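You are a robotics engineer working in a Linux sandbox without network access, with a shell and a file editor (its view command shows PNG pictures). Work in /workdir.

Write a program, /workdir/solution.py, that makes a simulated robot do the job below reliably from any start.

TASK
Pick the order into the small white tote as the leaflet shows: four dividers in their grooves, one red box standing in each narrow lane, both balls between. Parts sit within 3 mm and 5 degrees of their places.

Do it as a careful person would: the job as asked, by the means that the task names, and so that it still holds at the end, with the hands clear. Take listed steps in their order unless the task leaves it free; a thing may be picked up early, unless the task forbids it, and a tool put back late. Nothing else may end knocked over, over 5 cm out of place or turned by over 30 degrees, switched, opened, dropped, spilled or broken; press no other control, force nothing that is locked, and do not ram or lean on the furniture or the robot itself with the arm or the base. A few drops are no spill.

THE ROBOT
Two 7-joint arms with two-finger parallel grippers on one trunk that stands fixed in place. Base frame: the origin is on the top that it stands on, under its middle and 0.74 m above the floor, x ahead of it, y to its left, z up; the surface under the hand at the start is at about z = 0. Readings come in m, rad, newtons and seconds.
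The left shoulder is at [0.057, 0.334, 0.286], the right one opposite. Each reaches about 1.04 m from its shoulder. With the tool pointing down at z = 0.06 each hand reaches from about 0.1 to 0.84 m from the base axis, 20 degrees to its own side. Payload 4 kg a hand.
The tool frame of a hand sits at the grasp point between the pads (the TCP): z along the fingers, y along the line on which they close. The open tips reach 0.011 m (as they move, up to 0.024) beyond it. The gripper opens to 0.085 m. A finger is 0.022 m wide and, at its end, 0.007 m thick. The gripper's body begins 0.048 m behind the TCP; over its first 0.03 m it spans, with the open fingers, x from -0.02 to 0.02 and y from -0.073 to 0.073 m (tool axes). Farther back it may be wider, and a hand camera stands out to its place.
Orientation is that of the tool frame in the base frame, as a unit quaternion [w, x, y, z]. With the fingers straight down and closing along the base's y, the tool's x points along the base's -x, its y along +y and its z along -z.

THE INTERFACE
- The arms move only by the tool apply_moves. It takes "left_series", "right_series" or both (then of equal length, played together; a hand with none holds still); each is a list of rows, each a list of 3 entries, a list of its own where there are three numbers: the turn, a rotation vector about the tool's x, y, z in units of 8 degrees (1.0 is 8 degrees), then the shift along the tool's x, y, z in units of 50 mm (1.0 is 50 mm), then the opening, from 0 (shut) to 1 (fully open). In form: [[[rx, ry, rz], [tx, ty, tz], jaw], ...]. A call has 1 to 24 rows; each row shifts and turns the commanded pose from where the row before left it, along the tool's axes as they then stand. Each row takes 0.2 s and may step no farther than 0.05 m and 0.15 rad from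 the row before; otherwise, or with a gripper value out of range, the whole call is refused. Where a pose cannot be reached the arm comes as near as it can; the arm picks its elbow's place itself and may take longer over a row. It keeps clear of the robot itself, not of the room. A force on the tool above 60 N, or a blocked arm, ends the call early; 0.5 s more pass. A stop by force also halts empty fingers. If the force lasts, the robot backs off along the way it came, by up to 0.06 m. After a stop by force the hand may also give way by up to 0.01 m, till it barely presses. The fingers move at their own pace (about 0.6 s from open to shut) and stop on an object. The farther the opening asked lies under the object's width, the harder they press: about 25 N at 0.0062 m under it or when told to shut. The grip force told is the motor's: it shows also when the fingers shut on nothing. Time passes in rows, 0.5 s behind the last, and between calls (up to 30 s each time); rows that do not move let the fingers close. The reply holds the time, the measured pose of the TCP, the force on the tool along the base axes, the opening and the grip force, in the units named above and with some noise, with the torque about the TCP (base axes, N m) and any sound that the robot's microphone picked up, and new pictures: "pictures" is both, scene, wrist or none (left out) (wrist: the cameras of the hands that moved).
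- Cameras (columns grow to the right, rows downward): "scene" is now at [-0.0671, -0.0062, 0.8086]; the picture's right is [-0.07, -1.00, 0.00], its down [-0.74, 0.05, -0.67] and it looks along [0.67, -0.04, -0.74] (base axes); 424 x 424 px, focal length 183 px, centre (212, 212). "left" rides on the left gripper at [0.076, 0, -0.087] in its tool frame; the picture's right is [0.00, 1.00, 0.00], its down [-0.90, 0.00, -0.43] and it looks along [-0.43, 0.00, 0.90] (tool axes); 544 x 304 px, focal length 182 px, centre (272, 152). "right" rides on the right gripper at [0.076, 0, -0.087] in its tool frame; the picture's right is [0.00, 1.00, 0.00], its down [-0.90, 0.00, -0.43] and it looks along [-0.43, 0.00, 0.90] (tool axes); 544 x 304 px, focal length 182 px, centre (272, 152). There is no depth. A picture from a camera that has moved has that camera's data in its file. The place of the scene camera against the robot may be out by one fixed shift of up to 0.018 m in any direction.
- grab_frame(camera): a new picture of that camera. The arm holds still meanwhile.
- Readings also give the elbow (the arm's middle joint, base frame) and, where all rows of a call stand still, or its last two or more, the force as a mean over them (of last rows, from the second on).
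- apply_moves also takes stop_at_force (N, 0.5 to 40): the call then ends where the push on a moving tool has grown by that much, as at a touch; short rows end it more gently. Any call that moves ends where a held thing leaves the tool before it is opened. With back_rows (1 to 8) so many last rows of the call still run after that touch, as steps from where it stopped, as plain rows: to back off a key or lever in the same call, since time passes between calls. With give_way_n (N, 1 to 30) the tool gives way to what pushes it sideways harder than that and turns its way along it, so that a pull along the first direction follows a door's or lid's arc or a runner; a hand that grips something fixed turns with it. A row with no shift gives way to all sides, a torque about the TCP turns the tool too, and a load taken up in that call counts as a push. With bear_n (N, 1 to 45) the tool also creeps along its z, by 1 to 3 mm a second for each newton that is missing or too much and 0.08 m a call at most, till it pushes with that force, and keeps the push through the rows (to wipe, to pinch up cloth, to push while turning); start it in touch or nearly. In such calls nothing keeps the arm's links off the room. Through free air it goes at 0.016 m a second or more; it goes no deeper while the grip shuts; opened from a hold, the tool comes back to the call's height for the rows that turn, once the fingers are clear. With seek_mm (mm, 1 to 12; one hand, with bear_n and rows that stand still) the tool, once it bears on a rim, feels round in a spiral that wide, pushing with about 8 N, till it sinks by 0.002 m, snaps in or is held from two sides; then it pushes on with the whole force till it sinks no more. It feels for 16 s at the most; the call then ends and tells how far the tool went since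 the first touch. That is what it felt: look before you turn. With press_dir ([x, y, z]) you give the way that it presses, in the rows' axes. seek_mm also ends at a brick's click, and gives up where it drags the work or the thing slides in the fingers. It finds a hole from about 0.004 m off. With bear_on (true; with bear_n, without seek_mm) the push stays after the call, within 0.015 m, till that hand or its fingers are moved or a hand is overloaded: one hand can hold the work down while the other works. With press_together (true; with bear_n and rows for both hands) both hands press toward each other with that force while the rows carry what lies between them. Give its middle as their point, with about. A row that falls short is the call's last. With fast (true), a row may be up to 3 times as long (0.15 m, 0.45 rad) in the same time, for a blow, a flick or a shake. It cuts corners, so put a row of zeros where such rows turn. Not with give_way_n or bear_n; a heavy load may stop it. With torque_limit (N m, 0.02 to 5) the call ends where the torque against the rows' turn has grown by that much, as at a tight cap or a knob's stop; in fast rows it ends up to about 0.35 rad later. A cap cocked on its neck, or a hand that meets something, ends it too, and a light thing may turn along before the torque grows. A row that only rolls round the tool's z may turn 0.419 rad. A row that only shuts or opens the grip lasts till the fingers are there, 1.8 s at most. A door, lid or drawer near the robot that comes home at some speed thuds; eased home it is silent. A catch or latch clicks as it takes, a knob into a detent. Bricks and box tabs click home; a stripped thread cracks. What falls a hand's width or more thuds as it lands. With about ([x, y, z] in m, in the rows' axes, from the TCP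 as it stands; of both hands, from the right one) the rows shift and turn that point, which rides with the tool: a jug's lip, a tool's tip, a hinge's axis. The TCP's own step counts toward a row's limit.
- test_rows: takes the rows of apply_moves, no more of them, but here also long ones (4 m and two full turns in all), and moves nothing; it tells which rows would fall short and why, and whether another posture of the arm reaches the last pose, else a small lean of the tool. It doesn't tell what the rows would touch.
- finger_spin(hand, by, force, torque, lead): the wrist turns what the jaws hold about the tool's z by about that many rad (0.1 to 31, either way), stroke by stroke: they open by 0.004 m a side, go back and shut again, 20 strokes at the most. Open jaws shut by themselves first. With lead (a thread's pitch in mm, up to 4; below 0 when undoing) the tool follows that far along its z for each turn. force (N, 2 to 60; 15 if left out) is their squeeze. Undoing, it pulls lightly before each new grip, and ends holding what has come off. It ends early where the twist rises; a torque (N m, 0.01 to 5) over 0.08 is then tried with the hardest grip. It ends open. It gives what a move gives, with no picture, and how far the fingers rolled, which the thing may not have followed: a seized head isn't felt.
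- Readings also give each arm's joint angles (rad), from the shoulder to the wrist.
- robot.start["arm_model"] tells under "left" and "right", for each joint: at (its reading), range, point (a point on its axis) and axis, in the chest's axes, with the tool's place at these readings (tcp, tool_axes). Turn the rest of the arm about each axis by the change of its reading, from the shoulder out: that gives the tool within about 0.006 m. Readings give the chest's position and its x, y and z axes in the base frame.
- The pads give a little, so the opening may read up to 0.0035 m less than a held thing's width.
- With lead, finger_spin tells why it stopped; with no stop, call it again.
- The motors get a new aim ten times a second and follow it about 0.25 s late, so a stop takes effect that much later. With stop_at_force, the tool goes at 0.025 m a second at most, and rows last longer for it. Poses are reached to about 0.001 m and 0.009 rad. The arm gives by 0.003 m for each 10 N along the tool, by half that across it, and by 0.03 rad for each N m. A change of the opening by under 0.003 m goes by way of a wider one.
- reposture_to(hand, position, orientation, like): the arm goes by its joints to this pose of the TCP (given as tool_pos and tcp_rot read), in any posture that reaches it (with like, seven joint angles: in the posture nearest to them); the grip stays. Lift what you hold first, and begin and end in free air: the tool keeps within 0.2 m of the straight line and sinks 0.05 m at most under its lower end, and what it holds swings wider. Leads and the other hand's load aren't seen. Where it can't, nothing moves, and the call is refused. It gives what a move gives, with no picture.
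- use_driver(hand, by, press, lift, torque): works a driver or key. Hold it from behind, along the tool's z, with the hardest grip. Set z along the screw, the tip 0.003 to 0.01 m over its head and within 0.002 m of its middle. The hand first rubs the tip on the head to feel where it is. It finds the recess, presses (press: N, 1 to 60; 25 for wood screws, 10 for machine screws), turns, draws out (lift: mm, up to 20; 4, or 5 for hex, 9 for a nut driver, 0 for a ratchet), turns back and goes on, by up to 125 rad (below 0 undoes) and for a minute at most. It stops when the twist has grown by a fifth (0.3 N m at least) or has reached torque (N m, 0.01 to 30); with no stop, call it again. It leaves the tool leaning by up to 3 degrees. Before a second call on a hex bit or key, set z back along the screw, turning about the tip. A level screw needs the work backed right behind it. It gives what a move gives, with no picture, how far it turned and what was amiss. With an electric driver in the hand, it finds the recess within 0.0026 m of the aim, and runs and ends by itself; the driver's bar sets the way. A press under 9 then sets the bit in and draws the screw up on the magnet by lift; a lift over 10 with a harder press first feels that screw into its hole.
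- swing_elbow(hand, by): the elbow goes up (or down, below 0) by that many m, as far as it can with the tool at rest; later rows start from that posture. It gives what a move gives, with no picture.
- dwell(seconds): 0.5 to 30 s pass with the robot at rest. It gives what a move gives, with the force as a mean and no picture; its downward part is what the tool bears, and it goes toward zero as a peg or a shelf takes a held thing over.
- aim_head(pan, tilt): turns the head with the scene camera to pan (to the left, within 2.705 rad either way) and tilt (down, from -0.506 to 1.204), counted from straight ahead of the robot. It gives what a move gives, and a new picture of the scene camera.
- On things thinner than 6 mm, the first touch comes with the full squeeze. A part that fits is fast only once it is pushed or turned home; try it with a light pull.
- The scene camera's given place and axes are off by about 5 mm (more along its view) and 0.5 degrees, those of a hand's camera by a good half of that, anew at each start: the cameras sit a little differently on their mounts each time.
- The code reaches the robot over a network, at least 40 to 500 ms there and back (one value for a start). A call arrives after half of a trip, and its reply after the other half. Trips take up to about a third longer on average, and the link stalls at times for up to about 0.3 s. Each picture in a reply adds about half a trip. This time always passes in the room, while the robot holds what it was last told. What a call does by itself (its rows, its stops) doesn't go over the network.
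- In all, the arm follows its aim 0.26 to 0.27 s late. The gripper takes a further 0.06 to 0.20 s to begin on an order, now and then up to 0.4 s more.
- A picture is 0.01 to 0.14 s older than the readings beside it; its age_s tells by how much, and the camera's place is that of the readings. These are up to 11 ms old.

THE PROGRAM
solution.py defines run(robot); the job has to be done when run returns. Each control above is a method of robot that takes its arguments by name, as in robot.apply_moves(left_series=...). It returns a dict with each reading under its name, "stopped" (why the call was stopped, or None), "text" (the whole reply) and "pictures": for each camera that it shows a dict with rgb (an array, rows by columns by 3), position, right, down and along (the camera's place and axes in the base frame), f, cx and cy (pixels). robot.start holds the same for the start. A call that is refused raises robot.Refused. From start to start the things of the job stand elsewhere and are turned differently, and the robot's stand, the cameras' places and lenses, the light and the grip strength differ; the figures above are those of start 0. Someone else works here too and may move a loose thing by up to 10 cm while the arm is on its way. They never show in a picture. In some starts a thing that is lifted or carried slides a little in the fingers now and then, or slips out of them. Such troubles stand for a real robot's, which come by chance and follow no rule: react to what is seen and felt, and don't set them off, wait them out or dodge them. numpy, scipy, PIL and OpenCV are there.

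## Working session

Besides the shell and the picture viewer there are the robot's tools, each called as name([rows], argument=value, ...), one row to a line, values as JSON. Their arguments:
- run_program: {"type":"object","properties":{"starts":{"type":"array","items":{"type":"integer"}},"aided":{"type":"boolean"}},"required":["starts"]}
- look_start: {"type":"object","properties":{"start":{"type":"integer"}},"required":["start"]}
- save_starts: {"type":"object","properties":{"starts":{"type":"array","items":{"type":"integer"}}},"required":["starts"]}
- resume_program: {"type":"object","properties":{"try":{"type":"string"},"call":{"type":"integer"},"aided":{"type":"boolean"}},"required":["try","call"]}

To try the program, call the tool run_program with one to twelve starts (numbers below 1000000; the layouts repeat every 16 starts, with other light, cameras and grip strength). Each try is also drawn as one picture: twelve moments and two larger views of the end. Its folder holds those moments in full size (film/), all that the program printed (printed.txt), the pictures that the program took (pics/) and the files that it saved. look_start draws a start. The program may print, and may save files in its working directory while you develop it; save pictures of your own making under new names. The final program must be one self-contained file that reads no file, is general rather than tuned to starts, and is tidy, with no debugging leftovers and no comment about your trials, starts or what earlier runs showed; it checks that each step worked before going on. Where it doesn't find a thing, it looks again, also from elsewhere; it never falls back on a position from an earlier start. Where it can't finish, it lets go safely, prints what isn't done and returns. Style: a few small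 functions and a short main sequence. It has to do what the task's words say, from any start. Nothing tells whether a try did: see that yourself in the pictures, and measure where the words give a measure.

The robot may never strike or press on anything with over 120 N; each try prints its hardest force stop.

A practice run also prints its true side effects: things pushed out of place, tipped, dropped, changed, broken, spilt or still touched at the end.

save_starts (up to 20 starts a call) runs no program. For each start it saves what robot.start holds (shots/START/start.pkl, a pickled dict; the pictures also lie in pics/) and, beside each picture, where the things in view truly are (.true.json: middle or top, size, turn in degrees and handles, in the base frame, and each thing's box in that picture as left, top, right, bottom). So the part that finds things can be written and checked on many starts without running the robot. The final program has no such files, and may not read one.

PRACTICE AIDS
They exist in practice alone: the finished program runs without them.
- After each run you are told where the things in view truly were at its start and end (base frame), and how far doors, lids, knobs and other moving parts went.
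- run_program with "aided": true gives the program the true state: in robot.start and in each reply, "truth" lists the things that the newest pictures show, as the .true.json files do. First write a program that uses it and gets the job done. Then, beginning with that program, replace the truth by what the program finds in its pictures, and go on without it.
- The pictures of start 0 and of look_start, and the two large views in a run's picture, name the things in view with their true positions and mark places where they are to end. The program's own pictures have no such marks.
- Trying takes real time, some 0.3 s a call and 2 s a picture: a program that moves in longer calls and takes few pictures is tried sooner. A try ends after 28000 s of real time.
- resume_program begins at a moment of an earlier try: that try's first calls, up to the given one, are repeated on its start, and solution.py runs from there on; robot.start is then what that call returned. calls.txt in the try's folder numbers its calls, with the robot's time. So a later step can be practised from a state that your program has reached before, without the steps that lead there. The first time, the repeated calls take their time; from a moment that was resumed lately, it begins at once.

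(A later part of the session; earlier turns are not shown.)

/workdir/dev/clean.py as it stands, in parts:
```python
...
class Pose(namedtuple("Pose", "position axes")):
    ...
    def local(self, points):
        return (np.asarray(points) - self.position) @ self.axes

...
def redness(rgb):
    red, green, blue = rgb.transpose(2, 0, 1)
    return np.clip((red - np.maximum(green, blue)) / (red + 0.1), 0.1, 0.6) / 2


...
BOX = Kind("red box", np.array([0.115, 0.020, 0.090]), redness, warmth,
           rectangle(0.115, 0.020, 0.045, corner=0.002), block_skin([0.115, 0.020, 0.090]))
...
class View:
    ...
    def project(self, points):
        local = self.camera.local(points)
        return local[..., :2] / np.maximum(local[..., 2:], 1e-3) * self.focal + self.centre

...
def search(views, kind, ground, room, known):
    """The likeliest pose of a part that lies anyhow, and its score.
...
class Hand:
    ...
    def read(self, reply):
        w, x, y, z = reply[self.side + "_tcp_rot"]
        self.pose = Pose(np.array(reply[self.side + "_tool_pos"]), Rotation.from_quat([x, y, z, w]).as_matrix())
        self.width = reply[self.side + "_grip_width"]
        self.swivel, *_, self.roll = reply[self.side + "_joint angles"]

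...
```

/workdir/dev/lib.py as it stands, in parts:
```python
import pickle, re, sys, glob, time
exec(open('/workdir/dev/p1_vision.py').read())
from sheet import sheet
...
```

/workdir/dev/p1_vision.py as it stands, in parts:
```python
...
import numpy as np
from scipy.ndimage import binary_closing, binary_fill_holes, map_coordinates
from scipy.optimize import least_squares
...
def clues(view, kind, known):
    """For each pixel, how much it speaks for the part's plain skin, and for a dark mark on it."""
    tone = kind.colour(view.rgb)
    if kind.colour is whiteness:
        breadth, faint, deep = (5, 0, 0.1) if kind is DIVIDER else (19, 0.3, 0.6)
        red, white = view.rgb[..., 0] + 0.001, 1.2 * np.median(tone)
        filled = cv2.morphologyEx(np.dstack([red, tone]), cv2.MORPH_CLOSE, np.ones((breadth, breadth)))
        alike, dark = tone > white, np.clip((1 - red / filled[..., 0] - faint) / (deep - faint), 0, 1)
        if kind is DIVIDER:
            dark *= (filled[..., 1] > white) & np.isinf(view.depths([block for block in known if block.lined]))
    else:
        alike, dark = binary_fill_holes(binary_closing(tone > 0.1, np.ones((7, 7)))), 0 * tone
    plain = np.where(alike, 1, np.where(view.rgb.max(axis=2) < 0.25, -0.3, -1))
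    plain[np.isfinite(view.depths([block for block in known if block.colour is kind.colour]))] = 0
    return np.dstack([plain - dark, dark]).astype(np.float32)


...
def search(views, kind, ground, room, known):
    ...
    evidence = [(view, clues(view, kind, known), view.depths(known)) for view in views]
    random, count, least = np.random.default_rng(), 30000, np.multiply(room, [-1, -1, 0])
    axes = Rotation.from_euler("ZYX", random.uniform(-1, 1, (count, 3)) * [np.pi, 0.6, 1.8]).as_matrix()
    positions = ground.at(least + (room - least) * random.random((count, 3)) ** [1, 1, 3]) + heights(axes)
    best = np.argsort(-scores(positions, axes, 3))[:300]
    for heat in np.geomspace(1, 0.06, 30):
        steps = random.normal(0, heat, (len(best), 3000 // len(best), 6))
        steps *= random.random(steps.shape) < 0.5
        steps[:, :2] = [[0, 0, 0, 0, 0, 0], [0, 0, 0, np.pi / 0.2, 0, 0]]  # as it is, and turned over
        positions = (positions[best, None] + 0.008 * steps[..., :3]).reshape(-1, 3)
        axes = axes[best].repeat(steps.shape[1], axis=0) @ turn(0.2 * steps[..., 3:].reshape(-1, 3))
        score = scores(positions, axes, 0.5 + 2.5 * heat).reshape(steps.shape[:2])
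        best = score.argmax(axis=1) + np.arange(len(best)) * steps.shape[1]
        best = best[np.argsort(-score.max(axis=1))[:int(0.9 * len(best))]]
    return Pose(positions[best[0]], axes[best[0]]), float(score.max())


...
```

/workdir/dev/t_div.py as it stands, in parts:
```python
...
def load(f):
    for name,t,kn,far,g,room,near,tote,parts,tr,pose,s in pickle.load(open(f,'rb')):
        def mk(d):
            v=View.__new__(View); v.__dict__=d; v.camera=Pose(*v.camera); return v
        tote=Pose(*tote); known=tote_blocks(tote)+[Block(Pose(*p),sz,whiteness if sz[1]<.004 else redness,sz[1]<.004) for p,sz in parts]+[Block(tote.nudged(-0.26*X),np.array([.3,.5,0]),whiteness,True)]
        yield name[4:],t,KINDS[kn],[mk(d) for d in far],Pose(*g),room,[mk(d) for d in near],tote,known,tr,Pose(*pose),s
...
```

```bash
cd /workdir; cat dev/t_s.py; for r in 40 47; do grep -nE "> (fetch|set_down|take)|grasp|search red" runs/021_start$r/log.txt | tail -22 | cut -c1-200; echo; done
```

```text
exec(open('/workdir/dev/lib.py').read())
def searches(name):
    r=Run(name); list(r.calibrate())
    for i,p in enumerate(r.pics):
        if 'search' in p:
            n,k,ground,room,known,pose,s=p['search']
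            yield r,i,p['t'],[r.view(j) for j in range(i-n+1,i+1)],KINDS[k],Pose(*ground),room,[Block(Pose(*b[0]),b[1],b[2] and globals().get(b[2]),*b[3:]) for b in known],Pose(*pose),s
if __name__=='__main__':
    rows=[]
    for a in sys.argv[1:]:
        name,t=a.split('@')
        r,i,_,views,kind,ground,room,known,pose,s=min(searches(name),key=lambda c:abs(c[2]-float(t)))
        rows.append(np.hstack([draw(v,kind,pose) for v in views]+[np.zeros((260,300,3),np.uint8)]*(3-len(views))))
    cv2.imwrite('/tmp/s.png',np.vstack(rows)[...,::-1])
429: 601.6 > fetch_fallen #388 right red box
431: 601.6    grasp (array([  -1.4, -209.2,   40.8]), [0.01, 0.51, -0.86], np.float64(0.044), np.float64(0.02), 'part at', array([ 0. ,  0. , 39.1]))
432: 601.6 > take #388
459: 646.3 search red box 0.84 at [  -1.6 -161.4   31.9] up [0.01, 0.99, -0.11] err [0.2 0.9 1.9] yaw -1.0 tilt 173 room (0.14, 0.15, 0.03) 9s
467: 664.5 search red box 0.98 at [  -1.2 -162.6   30.3] up [0.0, -1.0, 0.02] err [ 0.5 -0.3  0.3] yaw -0.8 tilt 173 room (0.06, 0.06, 0.03) 9s
468: 664.5 > fetch_fallen #427 right red box
470: 664.5    grasp (array([  48.7, -199.8,   31.3]), [-0.53, 0.53, -0.66], np.float64(0.048), np.float64(0.02), 'part at', array([-49.7,   0. ,  37.2]))
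471: 664.5 > take #427
500: 715.5 search red box 0.83 at [  -0.9 -163.3   30.8] up [0.01, -0.99, 0.17] err [-0.1  0.   0.8] yaw -0.2 tilt 172 room (0.14, 0.15, 0.03) 8s
508: 732.8 search red box 1.00 at [  -0.6 -162.8   31.9] up [-0.01, 1.0, -0.07] err [0.2 0.5 1.9] yaw -0.4 tilt 172 room (0.06, 0.06, 0.03) 8s
509: 732.8 > fetch_fallen #468 right red box
511: 732.8    grasp (array([  49.6, -199.7,   34.3]), [-0.54, 0.49, -0.69], np.float64(0.048), np.float64(0.02), 'part at', array([49.7,  0. , 37.2]))
512: 732.8 > take #468
522: 756.2 > set_down #477 right red box
553: 816.8 search red box 0.86 at [183.   17.9  11.1] up [-0.26, -0.96, -0.01] err [-0.5  1.5  1.1] yaw -0.2 tilt 180 room (0.14, 0.15, 0.03) 9s
561: 834.0 search red box 0.84 at [183.   17.8  10.4] up [-0.25, -0.97, -0.0] err [-0.5  1.5  0.4] yaw 0.4 tilt 180 room (0.06, 0.06, 0.03) 9s
562: 834.0 > fetch_fallen #521 left red box
564: 834.0    grasp None
585: 880.2    grasp (array([118.9, 218.1,  18.1]), [0.0, 0.0, -1.0], 0.068, 0.05, 'part at', array([-7.7,  3.8, -8.4]))
586: 880.2 > take #542
656:1003.1    grasp (array([120.3, 306.7,  14.4]), [0.0, 0.0, -1.0], 0.068, 0.05, 'part at', array([-6. ,  6. ,  8.5]))
657:1003.1 > take #605

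141: 208.4 > take #123
190: 279.9 > take #167
226: 319.6 > take #196
260: 354.6 > take #223
285: 380.0 search red box 0.01 at [ 4.9 97.8 53.5] up [-0.03, -0.38, 0.93] err [4.  8.6 3.5] yaw -1.1 tilt 90 room (0.045, 0.1, 0.095) 9s
296: 402.4 > take #257
321: 429.9 search red box 0.01 at [ 5.7 91.3 60.6] up [-1.0, -0.03, -0.08] err [ 5.4  2.2 10.6] yaw -8.4 tilt 90 room (0.045, 0.1, 0.095) 7s
332: 453.0 > take #290
373: 506.2 search red box 0.41 at [  20.3 -221.6  100.5] up [-0.92, -0.06, 0.4] err [ 19.9 -53.7  74.5] yaw -23.8 tilt 158 room (0.14, 0.15, 0.03) 7s
381: 525.4 search red box 0.91 at [   0.3 -170.1   28.1] up [-0.01, -0.95, 0.3] err [ 0.1 -2.2  2.1] yaw -0.7 tilt 158 room (0.06, 0.06, 0.03) 7s
382: 525.4 > fetch_fallen #338 right red box
384: 525.4    grasp (array([ -54.4, -192.8,   30.6]), [0.02, 0.67, -0.74], np.float64(0.052), np.float64(0.02), 'part at', array([-54.5,  -0. ,  22. ]))
385: 525.4 > take #338
394: 546.5 > set_down #345 right red box
419: 584.5 search red box 0.89 at [171.2 -22.4  11.9] up [-0.01, -1.0, -0.02] err [ 0.4 -1.   1.9] yaw -0.6 tilt 180 room (0.14, 0.15, 0.03) 8s
427: 601.9 search red box 0.85 at [171.3 -22.3  12.1] up [0.01, 1.0, -0.01] err [ 0.5 -0.9  2.1] yaw -0.8 tilt 180 room (0.06, 0.06, 0.03) 8s
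428: 601.9 > fetch_fallen #382 right red box
430: 601.9    grasp None
452: 652.0    grasp (array([119.9, 223.1,  17.1]), [0.0, 0.0, -1.0], 0.068, 0.05, 'part at', array([-7.2,  3.9, -8.8]))
453: 652.0 > take #404
507: 761.6    grasp (array([120.3, 311.8,  15.4]), [0.0, 0.0, -1.0], 0.068, 0.05, 'part at', array([ 7.9, -8.2, -3.9]))
508: 761.6 > take #455
```

```bash
cd /workdir; sed -n 382,403p runs/021_start47/log.txt | cut -c1-170; echo; sed -n 429,445p runs/021_start40/log.txt | cut -c1-170; echo; sed -n 509,532p runs/021_start40/log.txt | cut -c1-170; for r in 41 43 44 45; do echo == $r;  grep -nE "> (fetch|set_down)|grasp|search red" runs/021_start$r/log.txt | head -14 | cut -c1-180; done
```

```text
 525.4 > fetch_fallen #338 right red box
 525.4 > choose #338 right
 525.4    grasp (array([ -54.4, -192.8,   30.6]), [0.02, 0.67, -0.74], np.float64(0.052), np.float64(0.02), 'part at', array([-54.5,  -0. ,  22. ]))
 525.4 > take #338
 534.2    #339 r [ -44.2 -331.1  225.3] err [ 0.   0.  -0.1] w 52.3 j7 0.31 F [ 0.1  0.  -0.6]  
 536.2    #340 r [ -56.2 -265.   150. ] err [-0.7 -0.2 -1.2] w 52.3 j7 1.01 F [ 0.6  0.1 -0.9]  
 539.2    #341 r [ -56.2 -265.   110. ] err [-0.3 -0.6 -0.1] w 52.3 j7 1.08 F [ 0.2 -0.5 -0.5] 5 
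 543.2    TEXT touch
 543.2    #342 r [ -54.8 -208.8   48.2] err [ 0.5 -7.1  5.8] w 52.3 j7 1.16 F [-0.5 -0.9  0.2] 4 
 544.1    #343 r [ -54.3 -218.5   56.9] err [-0.5  0.5  1.5] w 52.3 j7 1.16 F [-1.2 -0.3 -0.1]  
 545.4    #344 r [ -54.9 -218.    58.4] err [ 0.1  0.2 -0.3] w 22.1 j7 1.15 F [0.2 0.8 0.6]  
 546.5    #345 r [ -55.2 -237.8   80.4] err [-1.  -0.5  0.5] w 22.1 j7 1.12 F [-0.3 -0.6 -0.9]  
 546.5 > set_down #345 right red box
 548.1    #346 r [ -56.2 -238.3  235. ] err [ 0.   0.4 -3. ] w 22.1 j7 0.85 F [-0.2 -0.1  0.4]  
 550.4    #347 r [115.8   0.  240. ] err [0.7 0.1 0.9] w 22.1 j7 -0.39 F [-0.6 -0.8 -0.8]  
 555.1    #348 r [115.8   0.  144.1] err [-0.1 -0.8 -0.2] w 22.1 j7 -0.39 F [-0.6  0.1 -1.1] 5 
 557.9    TEXT touch
 557.9    #349 r [115.8   0.   79.1] err [ 0.7 -0.2 24. ] w 21.7 j7 -0.39 F [-0.1  0.8  0.6] 3 
 558.9    #350 r [116.5  -0.2 103.1] err [ 0.   0.  -0.1] w 49.4 j7 -0.39 F [ 0.2  0.7 -0.5]  
 560.4    #351 r [116.2  -0.2 163. ] err [-0.8  0.3 -0.5] w 49.4 j7 -0.39 F [ 0.4 -0.2  0.6]  
 561.5    #352 r [152.1  -0.2 203. ] err [-0.9 -1.5  0.6] w 49.4 j7 -0.36 F [-1.   0.1  0.1]  
 562.6    pic 57 right

 601.6 > fetch_fallen #388 right red box
 601.6 > choose #388 right
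 601.6    grasp (array([  -1.4, -209.2,   40.8]), [0.01, 0.51, -0.86], np.float64(0.044), np.float64(0.02), 'part at', array([ 0. ,  0. , 39.1]))
 601.6 > take #388
 611.1    #389 r [ -63.2 -284.   159.8] err [0. 0. 0.] w 45.0 j7 -0.25 F [-0.6 -0.4 -0.1]  
 612.9    #390 r [  -2.2 -250.5  150. ] err [-0.9  0.4  1.3] w 45.0 j7 0.34 F [ 0.6 -1.2  0.7]  
 615.9    #391 r [  -2.2 -250.5  110. ] err [ 1.5 -0.9  0.7] w 45.0 j7 0.38 F [ 0.2 -0.5 -0.2] 5 
 616.8    #392 r [  -2.2 -250.5  110. ] err [-0.8 -0.7 -0.9] w 45.0 j7 0.39 F [0.  0.8 0.8] 5 
 617.6    #393 r [  -2.2 -250.5  110. ] err [0.1 0.3 0.2] w 45.0 j7 0.38 F [-0.2 -0.4 -0.3] 5 
 620.5    #394 r [  -1.6 -221.4   61.2] err [-0.4 -0.  -1.7] w 45.0 j7 0.39 F [ 0.1 -0.7 -0.1] 4 
 621.4    #395 r [  -1.6 -221.4   61.2] err [ 0.4 -0.2  0.4] w 45.0 j7 0.39 F [ 0.7 -0.4  0.3] 4 
 623.1    TEXT stopped in row 1 (right hand): the held thing left the tool; the commanded pose is now the measured one
 623.1    #396 r [  -1.2 -221.6   61.6] err [ 0.  -0.7  1.3] w 8.0 j7 0.39 F [-0.2 -0.2  1.4]  
 624.3    #397 r [  -1.2 -222.3   62.9] err [-0.1  0.  -0.1] w 44.0 j7 0.39 F [-0.5 -0.6 -0.6]  
 625.8    #398 r [  -1.7 -251.4  111.6] err [ 0.5 -1.8  0. ] w 44.0 j7 0.39 F [ 0.  -0.2 -0.2]  
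 626.6    #399 r [  -1.2 -253.2  150. ] err [-0.9  0.2 -0.1] w 44.0 j7 0.35 F [ 0.5 -0.7 -0.3]  
 628.0    #400 r [  -2.1 -253.   149.9] err [ 0.   0.2 -0.5] w 84.7 j7 0.35 F [ 0.  -0.1  0.7]  

 732.8 > fetch_fallen #468 right red box
 732.8 > choose #468 right
 732.8    grasp (array([  49.6, -199.7,   34.3]), [-0.54, 0.49, -0.69], np.float64(0.048), np.float64(0.02), 'part at', array([49.7,  0. , 37.2]))
 732.8 > take #468
 742.4    #469 r [ -66.7 -273.7  162.1] err [-0.4  0.1 -0.1] w 48.3 j7 -0.40 F [ 0.8  0.7 -0.3]  
 745.0    #470 r [ 109.3 -253.7  150. ] err [-0.6 -1.3  0.2] w 48.3 j7 0.59 F [ 0.  -1.   0.3]  
 747.2    #471 r [ 109.3 -253.7  110. ] err [-0.2 -0.3  0.8] w 48.3 j7 0.62 F [ 0.6 -0.5 -0.2] 5 
 751.4    #472 r [  62.4 -211.3   50.6] err [ 1.7 -0.1 -0.7] w 48.3 j7 0.59 F [-0.2  0.7  0.1] 4 
 752.2    #473 r [  62.4 -211.3   50.6] err [-0.5 -0.6 -0.5] w 48.3 j7 0.59 F [-0.1  0.3 -0.1] 4 
 753.1    #474 r [  62.4 -211.3   50.6] err [1.  0.4 0.7] w 48.3 j7 0.59 F [-0.1  0.  -0.5] 4 
 753.9    #475 r [  62.4 -211.3   50.6] err [-0.3 -0.6 -0.4] w 48.3 j7 0.59 F [0.1 0.2 0.2] 4 
 755.1    #476 r [  62.1 -211.9   50.2] err [-0.3  0.7  1.2] w 25.2 j7 0.59 F [1.  0.4 2. ]  
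 756.2    #477 r [  77.9 -226.    72. ] err [-0.8 -1.2 -1.5] w 22.7 j7 0.60 F [0.5 0.3 0.2]  
 756.2 > set_down #477 right red box
 758.6    #478 r [  77.1 -227.2  235. ] err [-0.4  0.4  0.2] w 21.3 j7 0.48 F [ 0.5 -0.5  0.2]  
 764.0    #479 r [103.6  -0.9 240. ] err [ 0.5 -0.9  0.5] w 21.3 j7 1.29 F [-0.3 -0.1 -1.1]  
 768.8    #480 r [103.6  -0.9 139.4] err [ 1.2  0.3 -1.1] w 21.3 j7 0.97 F [-0.1 -0.9 -0.4] 5 
 769.7    #481 r [103.6  -0.9 139.4] err [-0.   0.8 -0.1] w 21.3 j7 0.97 F [-0.3  0.  -0.6] 5 
 772.4    TEXT touch
 772.4    #482 r [103.6  -0.9  74.4] err [ 0.7  0.7 26.6] w 21.3 j7 0.87 F [ 0.2 -0.7  0. ] 3 
 773.6    #483 r [104.3  -0.3 101. ] err [-0.3 -0.5 -0.1] w 50.4 j7 0.86 F [-0.1  0.2  0.3]  
 774.8    #484 r [ 61.2  -0.7 142.9] err [-1.1 -1.2 -0.6] w 50.4 j7 0.87 F [-0.4  0.4 -0.3]  
 776.5    #485 r [ 60.1  -1.9 310. ] err [-0.4  2.4  1.3] w 50.4 j7 1.43 F [ 0.1 -0.4 -0.5]  
 782.9    #487 r [ -27.3 -453.3  350. ] err [-2.6 -1.2 -2.1] w 50.4 j7 0.22 F [-0.2 -0.4 -0.2]  
== 41
197: 319.5 search red box -0.05 at [ 21.6 -98.5  29.6] up [-1.0, 0.01, -0.09] err [ 18.4  53.  -14.4] yaw -2.7 tilt 119 room (0.045, 0.1, 0.095) 8s
315: 521.0 search red box 0.23 at [  40.3 -221.3  102.2] up [-0.69, 0.14, 0.71] err [ 36.  -70.3  58.2] yaw -37.4 tilt 120 room (0.14, 0.15, 0.03) 7s
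323: 540.5 search red box 0.76 at [  12.7 -164.3   74.9] up [1.0, 0.05, 0.02] err [  9.2 -12.9  30.9] yaw 7.0 tilt 120 room (0.06, 0.06, 0.03) 7s
324: 540.5 > fetch_fallen #282 right red box
326: 540.5    grasp (array([  30.6, -151.7,  105. ]), [-0.66, 0.17, -0.73], np.float64(0.053), np.float64(0.02), 'part at', array([30.8, -0. , 18.3]))
347: 582.5 search red box 0.79 at [   2.8 -152.5   45. ] up [0.01, -0.53, -0.85] err [-0.5 -1.   1. ] yaw -0.5 tilt 120 room (0.14, 0.15, 0.03) 7s
355: 601.3 search red box 0.94 at [   0.8 -151.6   44. ] up [-0.01, 0.53, 0.85] err [-2.5 -0.1  0. ] yaw 0.1 tilt 120 room (0.06, 0.06, 0.03) 8s
356: 601.3 > fetch_fallen #313 right red box
358: 601.3    grasp (array([   0.3, -131.7,   77.3]), [0.0, 0.14, -0.99], np.float64(0.044), np.float64(0.02), 'part at', array([ 0. ,  0. , 39.1]))
384: 653.1 search red box 0.81 at [   3.1 -152.1   44.3] up [-0.02, 0.57, 0.82] err [-1.2  0.3  1.3] yaw -0.1 tilt 123 room (0.14, 0.15, 0.03) 8s
392: 674.1 search red box 0.96 at [   1.4 -148.1   40.7] up [0.01, -0.69, -0.73] err [-2.8  4.4 -2.3] yaw -0.5 tilt 123 room (0.06, 0.06, 0.03) 8s
393: 674.1 > fetch_fallen #351 right red box
395: 674.1    grasp None
417: 733.5    grasp (array([116. , 223.4,  17.6]), [0.0, 0.0, -1.0], 0.068, 0.05, 'part at', array([7.1, 4.2, 8.7]))
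== 43
292: 374.4 search red box 0.05 at [-3.1 86.2 65.3] up [-0.99, 0.0, 0.11] err [-3.6 -1.7 15.3] yaw 8.8 tilt 90 room (0.045, 0.1, 0.095) 8s
372: 468.7 search red box 0.80 at [   0.3 -168.    29.7] up [0.0, 0.95, -0.32] err [0.2 1.3 3.7] yaw 0.3 tilt 22 room (0.14, 0.15, 0.03) 7s
380: 484.3 search red box 0.93 at [   6.9 -156.2   44.9] up [-1.0, -0.04, 0.06] err [ 6.7 13.1 18.9] yaw 1.6 tilt 22 room (0.06, 0.06, 0.03) 7s
381: 484.3 > fetch_fallen #333 right red box
383: 484.3    grasp None
405: 529.7    grasp (array([119.9, 220. ,  17.4]), [0.0, 0.0, -1.0], 0.068, 0.05, 'part at', array([ -4.3,   3.8, -10.5]))
457: 627.3    grasp (array([120.4, 309.7,  17.1]), [0.0, 0.0, -1.0], 0.068, 0.05, 'part at', array([-6.9,  9.3,  3.1]))
== 44
263: 334.2 search red box 0.02 at [ 1.2 97.3 53.8] up [0.05, -0.34, 0.94] err [ 0.9 10.4  3.8] yaw -0.9 tilt 90 room (0.045, 0.1, 0.095) 8s
780: 900.9    grasp (array([118.3, 219.9,  16.7]), [0.0, 0.0, -1.0], 0.068, 0.05, 'part at', array([ 5.1, -5.6,  9.3]))
853:1033.9    grasp (array([118. , 311.3,  17.1]), [0.0, 0.0, -1.0], 0.068, 0.05, 'part at', array([-8.2,  6.8,  5.5]))
== 45
192: 341.9 > fetch_fallen #175 right divider
194: 341.9    grasp None
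229: 438.0 > fetch_fallen #213 left divider
231: 438.0    grasp (array([196.5, 140.7,   0. ]), [0.0, 0.0, -1.0], 0.076, np.float64(0.062), 'part at', array([-48. ,   3.3,   0.2]))
328: 597.6 search red box 0.05 at [ 44.8 -99.9 133.6] up [-0.39, -0.37, 0.84] err [42.9 97.9 99.6] yaw -31.5 tilt 0 room (0.045, 0.1, 0.095) 7s
445: 767.0 search red box 0.68 at [  11.3 -222.5   65.7] up [0.99, -0.02, 0.12] err [  9.2 -24.3  31.7] yaw -5.0 tilt 0 room (0.14, 0.15, 0.03) 8s
453: 787.3 search red box 1.06 at [   3.4 -198.5   37. ] up [-0.02, 1.0, -0.0] err [ 1.4 -0.3  3. ] yaw -0.1 tilt 0 room (0.06, 0.06, 0.03) 8s
454: 787.3 > fetch_fallen #409 right red box
456: 787.3    grasp (array([  58.5, -223.5,   35.1]), [0.0, 0.76, -0.64], np.float64(0.055), np.float64(0.02), 'part at', array([54.5, -0. , 24.9]))
465: 810.9 > set_down #416 right red box
494: 841.7 search red box 0.01 at [ 2.3 67.5 55.7] up [-0.01, 0.4, -0.92] err [ 3.8 14.5  5.7] yaw 0.1 tilt 90 room (0.045, 0.1, 0.095) 8s
508: 874.4 search red box 0.81 at [   0.4 -232.6   43.9] up [0.0, 1.0, -0.01] err [-0.3  9.4  9.9] yaw -0.2 tilt 0 room (0.14, 0.15, 0.03) 9s
516: 896.2 search red box 1.07 at [   1.3 -242.8   36.8] up [0.01, 1.0, -0.02] err [ 0.6 -0.8  2.8] yaw -0.6 tilt 0 room (0.06, 0.06, 0.03) 8s
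517: 896.2 > fetch_fallen #466 right red box
```

```bash
cd /workdir/dev; python t_s.py 021_start40@646 021_start41@540 021_start43@484 021_start45@787 021_start47@525; ls ../runs/021_start47 ../runs/021_start47/film
```

```text
../runs/021_start47:
calls.txt
film
film.png
log.txt
pics
pics.pkl
printed.txt
solution.py

../runs/021_start47/film:
00_0s.png
01_43s.png
02_70s.png
03_108s.png
04_137s.png
05_199s.png
06_248s.png
07_348s.png
08_438s.png
09_612s.png
10_724s.png
11_837s.png
```

View /tmp/s.png

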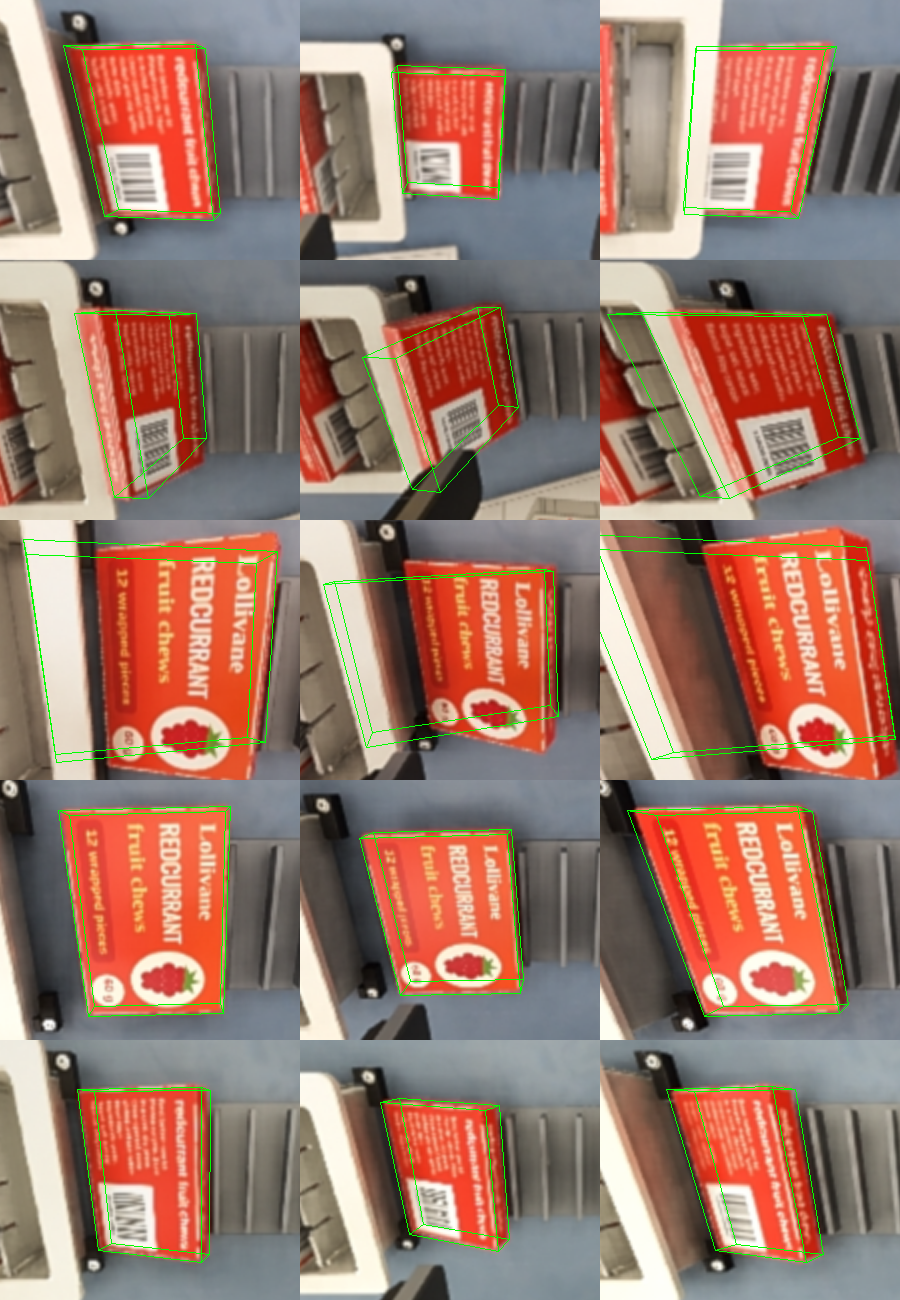

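```bash
cd /workdir; sed -n 356,370p runs/021_start41/log.txt | cut -c1-150; echo; sed -n 264,296p runs/021_start44/log.txt | grep -v pic | cut -c1-200; echo; sed -n 454,470p runs/021_start45/log.txt | cut -c1-170;  sed -n 517,532p runs/021_start45/log.txt | cut -c1-260
```

```text
 601.3 > fetch_fallen #313 right red box
 601.3 > choose #313 right
 601.3    grasp (array([   0.3, -131.7,   77.3]), [0.0, 0.14, -0.99], np.float64(0.044), np.float64(0.02), 'part at', array([ 0. ,  0. , 39.1]))
 601.3 > take #313
 611.6    #314 r [ -63.2 -260.8  166.9] err [0. 0. 0.] w 44.6 j7 -0.73 F [-0.3 -0.6  0. ]  
 613.5    #315 r [   0.  -141.4  150. ] err [ 2.  -1.   3.2] w 44.6 j7 -0.79 F [ 0.5  0.9 -0.2]  
 614.8    #316 r [   0.  -141.4  145.4] err [ 0.  -0.1  0.1] w 44.6 j7 -0.80 F [ 0.3 -0.4  0. ] 5 
 617.5    #317 r [   0.2 -135.1  100.9] err [ 1.   0.2 -0.8] w 44.6 j7 -0.83 F [0.6 0.4 0. ] 4 
 618.7    #318 r [   0.2 -135.1  100.9] err [-0.   0.1  0.8] w 44.6 j7 -0.83 F [-0.7  0.6 -0.4] 4 
 619.9    #319 r [   0.2 -135.1  100.9] err [ 0.1  0.  -0.6] w 44.6 j7 -0.83 F [-0.1 -1.1  0.6] 4 
 621.4    #320 r [   0.3 -135.   100.3] err [ 1.1 -2.5  2.8] w 11.4 j7 -0.83 F [ 0.  -4.4  6.2]  
 623.8    #321 r [   1.4 -137.5  103.1] err [ 0.  -0.6  1.6] w 44.5 j7 -0.82 F [ 0.1 -0.7  0.1]  
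 625.4    #322 r [   0.3 -144.7  149.2] err [-1.8  2.  -4.3] w 44.5 j7 -0.80 F [-0.6  0.2  0.2]  
 626.5    #323 r [  -1.5 -142.7  150. ] err [-0.6  0.2  0.2] w 44.5 j7 -0.79 F [ 1.1 -1.1  0.4]  
 628.6    #324 r [  -2.1 -142.5  150.2] err [-0.1  0.  -0.2] w 85.0 j7 -0.79 F [ 0.  -0.1 -0.4]  

 343.6    #230 l [-64.4  95.9 310. ] err [2.  0.7 0.9] w 85.3 j7 -0.62 F [0.2 0.  0. ]  
 346.0    #231 l [-27.4 449.9 350. ] err [-0.7  2.3  4.5] w 85.3 j7 0.35 F [-0.2 -0.3  0.1]  
 347.4    #232 r [ -25.9 -449.3  357.4] err [0.5 0.7 0. ] w 85.1 j7 0.34 F [ 0.4 -0.5 -0.6]  
 349.0    #233 r [   3.5 -340.   293. ] err [-2.6  0.1 -1.4] w 85.1 j7 0.05 F [0.7 0.3 0.3]  
 352.5    #236 r [   3.5 -200.   293. ] err [ 3.2 -1.  -1.8] w 85.1 j7 -0.29 F [-0.1 -0.7 -1.2]  
 353.6 spot red box 1.8s [(0.81, 474, -375, 179), (0.7, 477, -343, 179), (0.62, 495, -252, 0), (0.56, 525, -295, 90), (0.38, 479, -295, 87), (0.32, 407, -373, 179)]
 357.9    #239 r [ -17.4 -343.4  208. ] err [-2.   0.5 -1.1] w 85.1 j7 0.05 F [-0.1  0.5 -0.9]  
 359.0 fit red box [ 476.  -340.3   50. ] 179.74 seen 0.97 moved [-1.5  3.2  0. ] err [  1.  -12.3  -1. ] yaw -0.3 tilt 74
 359.0 > take #241
 360.5    #242 r [ -19.3 -343.   206.8] err [ 0.   0.  -0.1] w 39.6 j7 0.05 F [-0.2 -0.7  0.4]  
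 361.7    #243 r [   0.1 -340.4  150. ] err [-0.3 -1.3  0. ] w 39.6 j7 0.06 F [ 0.  -0.6  0.2]  
 362.5    #244 r [   0.1 -340.4  144.8] err [1.3 0.9 0.1] w 39.6 j7 0.05 F [ 0.3  0.8 -0.2] 5 
 363.3    #245 r [   0.1 -340.4  144.8] err [ 1.  -0.5 -0.6] w 39.6 j7 0.06 F [ 0.2 -0.6 -0.1] 5 
 364.1    #246 r [   0.1 -340.4  144.8] err [0.1 0.9 0.4] w 39.6 j7 0.05 F [-0.5 -0.4  0.2] 5 
 366.2    TEXT touch
 366.2    #247 r [   0.1 -340.4   99.8] err [-0.4  0.4 17.4] w 39.6 j7 0.06 F [ 0.1 -1.3  2. ] 4 
 367.1    #248 r [  -0.2 -340.   119. ] err [ 1.2 -0.2 -0.9] w 39.6 j7 0.06 F [ 0.6 -0.6 -0.1]  
 369.1    #249 r [   1.1 -340.2  163.1] err [-1.4  0.3 -1.7] w 39.6 j7 0.05 F [ 0.6 -0.1  0.8]  
 370.1    #250 r [ -20.3 -374.9  208. ] err [1.1 3.1 1.6] w 39.6 j7 0.13 F [-0.2  0.7  0.5]  
 371.2 fit red box [ 475.9 -372.9   50. ] -179.96 seen 0.99 moved [1.4 2.1 0. ] err [ 0.9 -0.9 -0. ] yaw 0.0 tilt 90
 371.2 > take #252
 372.2    #253 r [ -19.1 -371.8  209. ] err [0.  0.  0.1] w 39.6 j7 0.13 F [ 0.1 -0.4 -1. ]  
 373.3    #254 r [   0.1 -372.9  150. ] err [-0.2 -3.7 -1.6] w 39.6 j7 0.16 F [-0.2  0.1  0.2]  
 374.1    #255 r [   0.1 -372.9  144.8] err [0.  0.2 0.1] w 39.6 j7 0.15 F [-0.7 -0.3 -0.3] 5 
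 376.4    TEXT touch
 376.4    #256 r [   0.1 -372.9   99.8] err [ 0.8 -0.2 14.4] w 39.6 j7 0.15 F [-0.1 -1.7  1.1] 4 
 377.2    #257 r [   0.9 -373.2  116. ] err [-1.   0.8 -0.7] w 39.6 j7 0.15 F [0.1 0.5 0.4]  
 378.4    #258 r [  -0.1 -372.4  160.3] err [-0.2  0.   0.6] w 39.6 j7 0.14 F [ 0.1 -0.5  0. ]  
 379.6    #259 r [  -0.3 -372.4  160.9] err [ 0.3 -0.3 -0.4] w 85.1 j7 0.14 F [ 0.2  0.1 -0.5]  

 787.3 > fetch_fallen #409 right red box
 787.3 > choose #409 right
 787.3    grasp (array([  58.5, -223.5,   35.1]), [0.0, 0.76, -0.64], np.float64(0.055), np.float64(0.02), 'part at', array([54.5, -0. , 24.9]))
 787.3 > take #409
 797.3    #410 r [ -53.  -331.3  189.2] err [0. 0. 0.] w 54.5 j7 0.55 F [ 0.4 -0.3  0.3]  
 799.6    #411 r [  58.4 -312.5  150. ] err [ 1.  -2.2 -0.1] w 54.5 j7 1.04 F [ 0.6 -0.5 -0.6]  
 802.1    #412 r [  58.4 -312.5  110. ] err [-0.6  1.  -0.3] w 54.5 j7 1.10 F [-0.1  0.1  0.8] 5 
 803.3    #413 r [  58.4 -312.5  110. ] err [-0.  -0.4  0.4] w 54.5 j7 1.09 F [-0.7  0.3  0.1] 5 
 808.1    #414 r [  58.5 -241.7   50.4] err [-0.2  0.3 -0.1] w 54.5 j7 1.17 F [-0.2  0.3  0.8] 4 
 809.6    #415 r [  58.3 -241.4   50.3] err [ 0.5 -0.2  3. ] w 24.8 j7 1.16 F [-0.3 -0.3  5. ]  
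 810.9    #416 r [  58.7 -264.6   72.6] err [ 0.1  0.2 -2.2] w 22.3 j7 1.14 F [-0.4  1.1  0.7]  
 810.9 > set_down #416 right red box
 813.4    TEXT stopped in row 5 (right hand): the held thing left the tool; the commanded pose is now the measured one
 813.4    #417 r [  58.8 -264.4  235. ] err [ 0.2  1.4 -0.4] w 7.9 j7 0.89 F [ 0.7  0.2 -0.5]  
 813.4 SLIP
 814.5    TEXT stopped in row 1 (right hand): the held thing left the tool; the commanded pose is now the measured one
 814.5    #418 r [-19.  -87.5 208. ] err [  78.  -173.    27.4] w 7.9 j7 0.89 F [1.1 3.2 2.4]  
 896.2 > fetch_fallen #466 right red box
 896.2 > choose #466 right
 896.2    grasp (array([  44.7, -274.2,   35.3]), [-0.52, 0.53, -0.67], np.float64(0.055), np.float64(0.02), 'part at', array([42.6,  0. , 30.1]))
 896.2 > take #466
 906.2    #467 r [ -64.4 -342.   166.2] err [0. 0. 0.] w 55.4 j7 0.62 F [ 0.   0.2 -0.6]  
 909.5    TEXT right hand out of reach, approached as far as the arm can: row 9 (row 9: joint 6 at its end (1 is at the shoulder); short by 0.008 m and 0.052 rad)
 909.5    #468 r [  89.9 -328.3  150. ] err [-7.4 -1.5  1.1] w 55.4 j7 0.92 F [ 0.5 -0.2  0.4]  
 911.7    TEXT right hand out of reach, approached as far as the arm can: row 5 (row 5: joint 6 at its end (1 is at the shoulder); short by 0.004 m and 0.0 rad)
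 911.7    #469 r [ 102.3 -333.   110. ] err [-5.8 -0.8 13.4] w 55.4 j7 0.95 F [0.2 0.4 0.3] 5 
 912.8    TEXT right hand out of reach, approached as far as the arm can: row 1 (row 1: joint 6 at its end (1 is at the shoulder); short by 0.015 m and 0.0 rad)
 912.8    #470 r [  96.4 -333.8  150. ] err [ -0.7   0.  -16.3] w 55.4 j7 0.95 F [ 0.4 -0.8 -0.2]  
 914.3    #471 r [  95.7 -333.8  133.7] err [0.1 0.1 0.4] w 85.1 j7 0.95 F [-0.4  0.1  0.6]  
 915.5    TEXT right hand out of reach, approached as far as the arm can: row 1 (row 1: joint 6 at its end (1 is at the shoulder); short by 0.021 m and 0.017 rad)
 915.5    #472 r [  83.4 -328.8  243. ] err [ 11.3  -4.3 -93.6] w 85.1 j7 0.94 F [-0.8 -0.2 -0.4]  
 918.3    #473 r [   3.5 -340.   293. ] err [-3.5 -0.  -2.7] w 85.1 j7 0.19 F [-0.1 -0.1 -0.3]  
 919.7    pic 84 right
```

```bash
cd /workdir/dev
cat mkcases.py t_div.py; nproc; grep -h "w [12][0-9]\.[0-9] " ../runs/021_start42/log.txt | grep " 4 $" | tail -3
```

```text
exec(open('/workdir/dev/t_s.py').read().split("if __name__")[0])
out=[]
for name in sys.argv[2:]:
    S=list(searches(name)); seen=[]
    for k,(r,i,t,views,kind,ground,room,known,pose,s) in enumerate(S):
        if room[0] not in (0.035,0.06) or is_ball(kind): continue
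        tote=Pose(known[0].pose.position*[1,1,0],known[0].pose.axes)
        parts=[b._replace(lined=b.size[1]<0.004) for b in known if abs(b.size[0]-0.124)<1e-6 or abs(b.size[0]-0.115)<1e-6]
        c=[t for t in r.truth(i,kind.name) if (t['tilt']>8 if kind is DIVIDER else abs(t['tilt']-90)>5) and np.linalg.norm((t['centre']-pose.position)[:2])<0.06]
        if not c or any(np.linalg.norm(np.subtract(c[0]['centre'],q))<0.006 for q in seen): continue
        seen.append(c[0]['centre']); pv=lambda vs:[dict(v.__dict__,given=tuple(v.given),camera=tuple(v.camera)) for v in vs]
        out.append((name,t,kind.name,pv(S[k-1][3]),tuple(S[k-1][5]),S[k-1][6],pv(views),tuple(tote),[(tuple(b.pose),b.size) for b in parts],c[0],tuple(pose),s))
pickle.dump(out,open(sys.argv[1],'wb')); print(len(out))
exec(open('/workdir/dev/lib.py').read())
def load(f):
    for name,t,kn,far,g,room,near,tote,parts,tr,pose,s in pickle.load(open(f,'rb')):
        def mk(d):
            v=View.__new__(View); v.__dict__=d; v.camera=Pose(*v.camera); return v
        tote=Pose(*tote); known=tote_blocks(tote)+[Block(Pose(*p),sz,whiteness if sz[1]<.004 else redness,sz[1]<.004) for p,sz in parts]+[Block(tote.nudged(-0.26*X),np.array([.3,.5,0]),whiteness,True)]
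        yield name[4:],t,KINDS[kn],[mk(d) for d in far],Pose(*g),room,[mk(d) for d in near],tote,known,tr,Pose(*pose),s
if __name__=='__main__':
    for k,(name,t,kind,far,g,room,near,tote,known,tr,pose,s) in enumerate(load('/tmp/div.pkl')):
        print(k,name,t,'true',(tote.local(tr['centre'])*1000).round(),tr['tilt'],'err',(tote.local(pose.position)-tote.local(tr['centre'])).round(3)*1000,'%.2f'%s)
2
 460.1    #310 r [ -0.4 -87.5 111.6] err [-0.3 -1.1  0.1] w 19.6 j7 -0.37 F [ 0.3  0.1 -0.7] 4 
 460.9    #311 r [ -0.4 -87.5 111.6] err [0.3 0.3 0.2] w 19.6 j7 -0.37 F [ 0.4  0.3 -1.3] 4 
 462.4    #312 r [ -0.4 -87.5  87.6] err [-0.   0.3 11.6] w 19.6 j7 -0.37 F [ 0.9 -0.1 -0.2] 4 
```

```bash
cd /workdir/dev; python mkcases.py /tmp/box.pkl 021_start40 021_start41 021_start43 021_start45 021_start47; cat > t_box.py <<'E'
exec(open('/workdir/dev/t_div.py').read().split("if __name__")[0])
ims=[]
for k,(name,t,kind,far,g,room,near,tote,known,tr,pose,s) in enumerate(load('/tmp/box.pkl')):
    if kind is not BOX: continue
    out=[]
    for views,ground,rm in ((far,g,room),(near,Pose(np.r_[tr['centre'][:2],0]+[.01,.01,0],tote.axes),(0.06,0.06,0.03))):
        p,sc=search(views,kind,ground,rm,known)
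        tilt=np.degrees(np.arccos(abs(p.axes[2,1])))
        out.append('%.2f err %s tilt %.0f long.x %.2f'%(sc,(tote.local(p.position)-tote.local(tr['centre'])).round(3)*1000,tilt,abs(p.axes[:,0]@tote.axes[:,0])))
    print(k,name,t,'true',(tote.local(tr['centre'])*1000).round(),min(tr['tilt'],180-tr['tilt']),'|',' | '.join(out),flush=True)
    v=near[2]; c=v.project(np.array(tr['centre'])).astype(int); r=(redness(v.rgb)*2)
    x0=int(np.clip(c[0]-100,0,344)); y0=int(np.clip(c[1]-90,0,124))
    ims.append(np.vstack([(v.rgb[y0:y0+180,x0:x0+200]*255).astype(np.uint8),cv2.applyColorMap((r[y0:y0+180,x0:x0+200]/0.6*255).astype(np.uint8),cv2.COLORMAP_JET)[...,::-1]]))
cv2.imwrite('/tmp/s.png',np.hstack(ims)[...,::-1])
E
python t_box.py
```

```text
11
0 start40 479.2 true [  -2. -176.   27.] 23 | 0.39 err [ 21. -49.  68.] tilt 71 long.x 0.40 | 0.89 err [ 1.  2. -0.] tilt 18 long.x 1.00
1 start40 664.5 true [  -2. -162.   30.] 7 | 0.85 err [1. 1. 2.] tilt 6 long.x 1.00 | 0.97 err [ 1.  0. -1.] tilt 3 long.x 1.00
2 start40 834.0 true [184.  16.  10.] 0 | 0.86 err [-1.  1.  1.] tilt 0 long.x 0.97 | 0.84 err [-0.  2.  1.] tilt 1 long.x 0.97
3 start41 540.5 true [   3. -151.   44.] 60 | 0.22 err [ 37. -70.  58.] tilt 76 long.x 0.58 | 0.91 err [-1. -1.  2.] tilt 62 long.x 1.00
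4 start43 484.3 true [   0. -169.   26.] 22 | 0.80 err [-0.  2.  4.] tilt 17 long.x 1.00 | 0.93 err [ 5. 12. 20.] tilt 17 long.x 0.01
7 start45 787.3 true [   2. -198.   34.] 0 | 0.69 err [  8. -26.  44.] tilt 81 long.x 0.14 | 1.06 err [ 2. -0.  3.] tilt 2 long.x 1.00
8 start45 896.2 true [   1. -242.   34.] 0 | 0.81 err [-0.  9. 10.] tilt 8 long.x 0.99 | 1.06 err [ 1. -1.  3.] tilt 2 long.x 1.00
9 start47 525.4 true [   0. -168.   26.] 22 | 0.41 err [ 38. -54.  76.] tilt 80 long.x 0.60 | 0.90 err [-0. -2.  1.] tilt 17 long.x 1.00
10 start47 601.9 true [171. -21.  10.] 0 | 0.89 err [ 0. -1.  2.] tilt 1 long.x 1.00 | 0.85 err [ 1. -1.  3.] tilt 3 long.x 1.00
```

View /tmp/s.png

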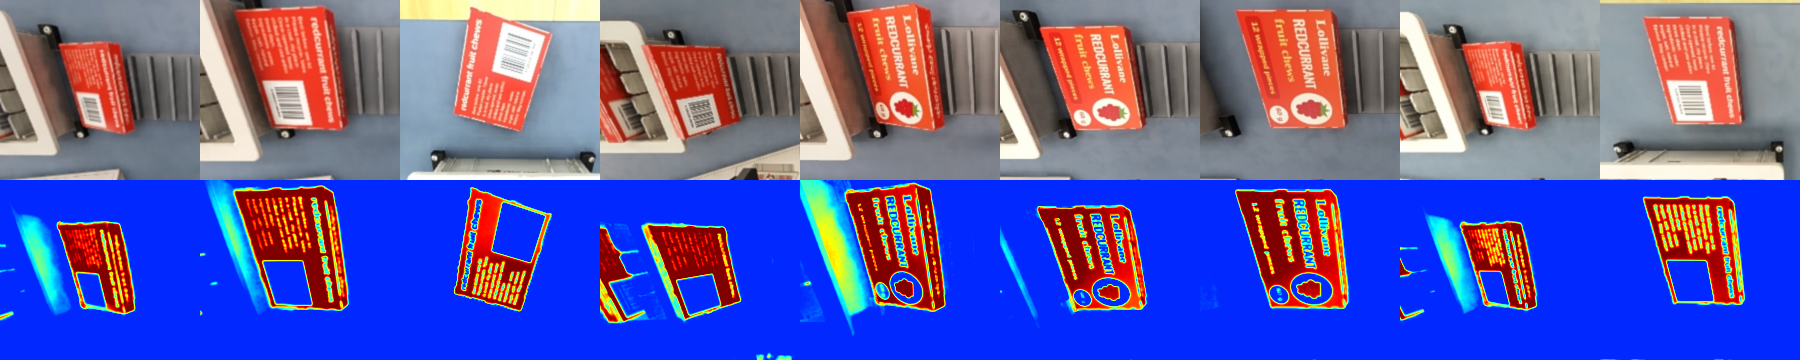

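```bash
cd /workdir/dev; python - <<'E'
s=open('p1_vision.py').read()
s=s.replace("from scipy.ndimage import binary_closing, binary_fill_holes, map_coordinates","from scipy.ndimage import binary_closing, binary_fill_holes, binary_opening, map_coordinates")
s=s.replace("""        alike, dark = binary_fill_holes(binary_closing(tone > 0.1, np.ones((7, 7)))), 0 * tone
""","""        glow = binary_opening((tone > 0.07) & (tone < 0.22), np.ones((4, 4))) & (kind is BOX)
        alike, dark = binary_fill_holes(binary_closing((tone > 0.1) & ~glow, np.ones((7, 7)))), 0 * tone
""")
s=s.replace("""        steps[:, :2] = [[0, 0, 0, 0, 0, 0], [0, 0, 0, np.pi / 0.2, 0, 0]]  # as it is, and turned over
""","""        steps[:, :3] = np.c_[np.zeros((3, 3)), [0 * X, X, Y / 2]] * np.pi / 0.2  # as it is, turned over, on end
""")
open('p1_vision.py','w').write(s)
E
sed -i 's/r=(redness(v.rgb)\*2)/r=(clues(v,kind,known)[...,0]+1)*0.3/' t_box.py; python t_box.py
```

```text
0 start40 479.2 true [  -2. -176.   27.] 23 | 0.28 err [ 21. -48.  74.] tilt 81 long.x 0.39 | 0.71 err [ 1.  1. -1.] tilt 19 long.x 1.00
1 start40 664.5 true [  -2. -162.   30.] 7 | 0.73 err [-0. -0. -2.] tilt 1 long.x 1.00 | 0.75 err [-1.  0. -1.] tilt 9 long.x 1.00
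2 start40 834.0 true [184.  16.  10.] 0 | 0.83 err [-0.  2.  2.] tilt 1 long.x 0.97 | 0.73 err [1. 2. 2.] tilt 0 long.x 0.97
3 start41 540.5 true [   3. -151.   44.] 60 | 0.24 err [ 35. -70.  59.] tilt 77 long.x 0.46 | 0.65 err [-0. -3.  2.] tilt 65 long.x 1.00
4 start43 484.3 true [   0. -169.   26.] 22 | 0.48 err [-1.  1.  0.] tilt 15 long.x 1.00 | 0.91 err [-1.  0.  1.] tilt 18 long.x 1.00
7 start45 787.3 true [   2. -198.   34.] 0 | 0.66 err [  9. -25.  43.] tilt 82 long.x 0.18 | 1.00 err [1. 0. 3.] tilt 6 long.x 1.00
8 start45 896.2 true [   1. -242.   34.] 0 | 0.80 err [ 0.  9. 12.] tilt 11 long.x 0.99 | 1.02 err [-0. -0.  2.] tilt 2 long.x 1.00
9 start47 525.4 true [   0. -168.   26.] 22 | 0.29 err [ 33. -54.  69.] tilt 73 long.x 0.47 | 0.74 err [-1. -2.  1.] tilt 18 long.x 1.00
10 start47 601.9 true [171. -21.  10.] 0 | 0.61 err [ 0. -1.  3.] tilt 3 long.x 1.00 | 0.63 err [ 0. -1.  2.] tilt 2 long.x 1.00
```

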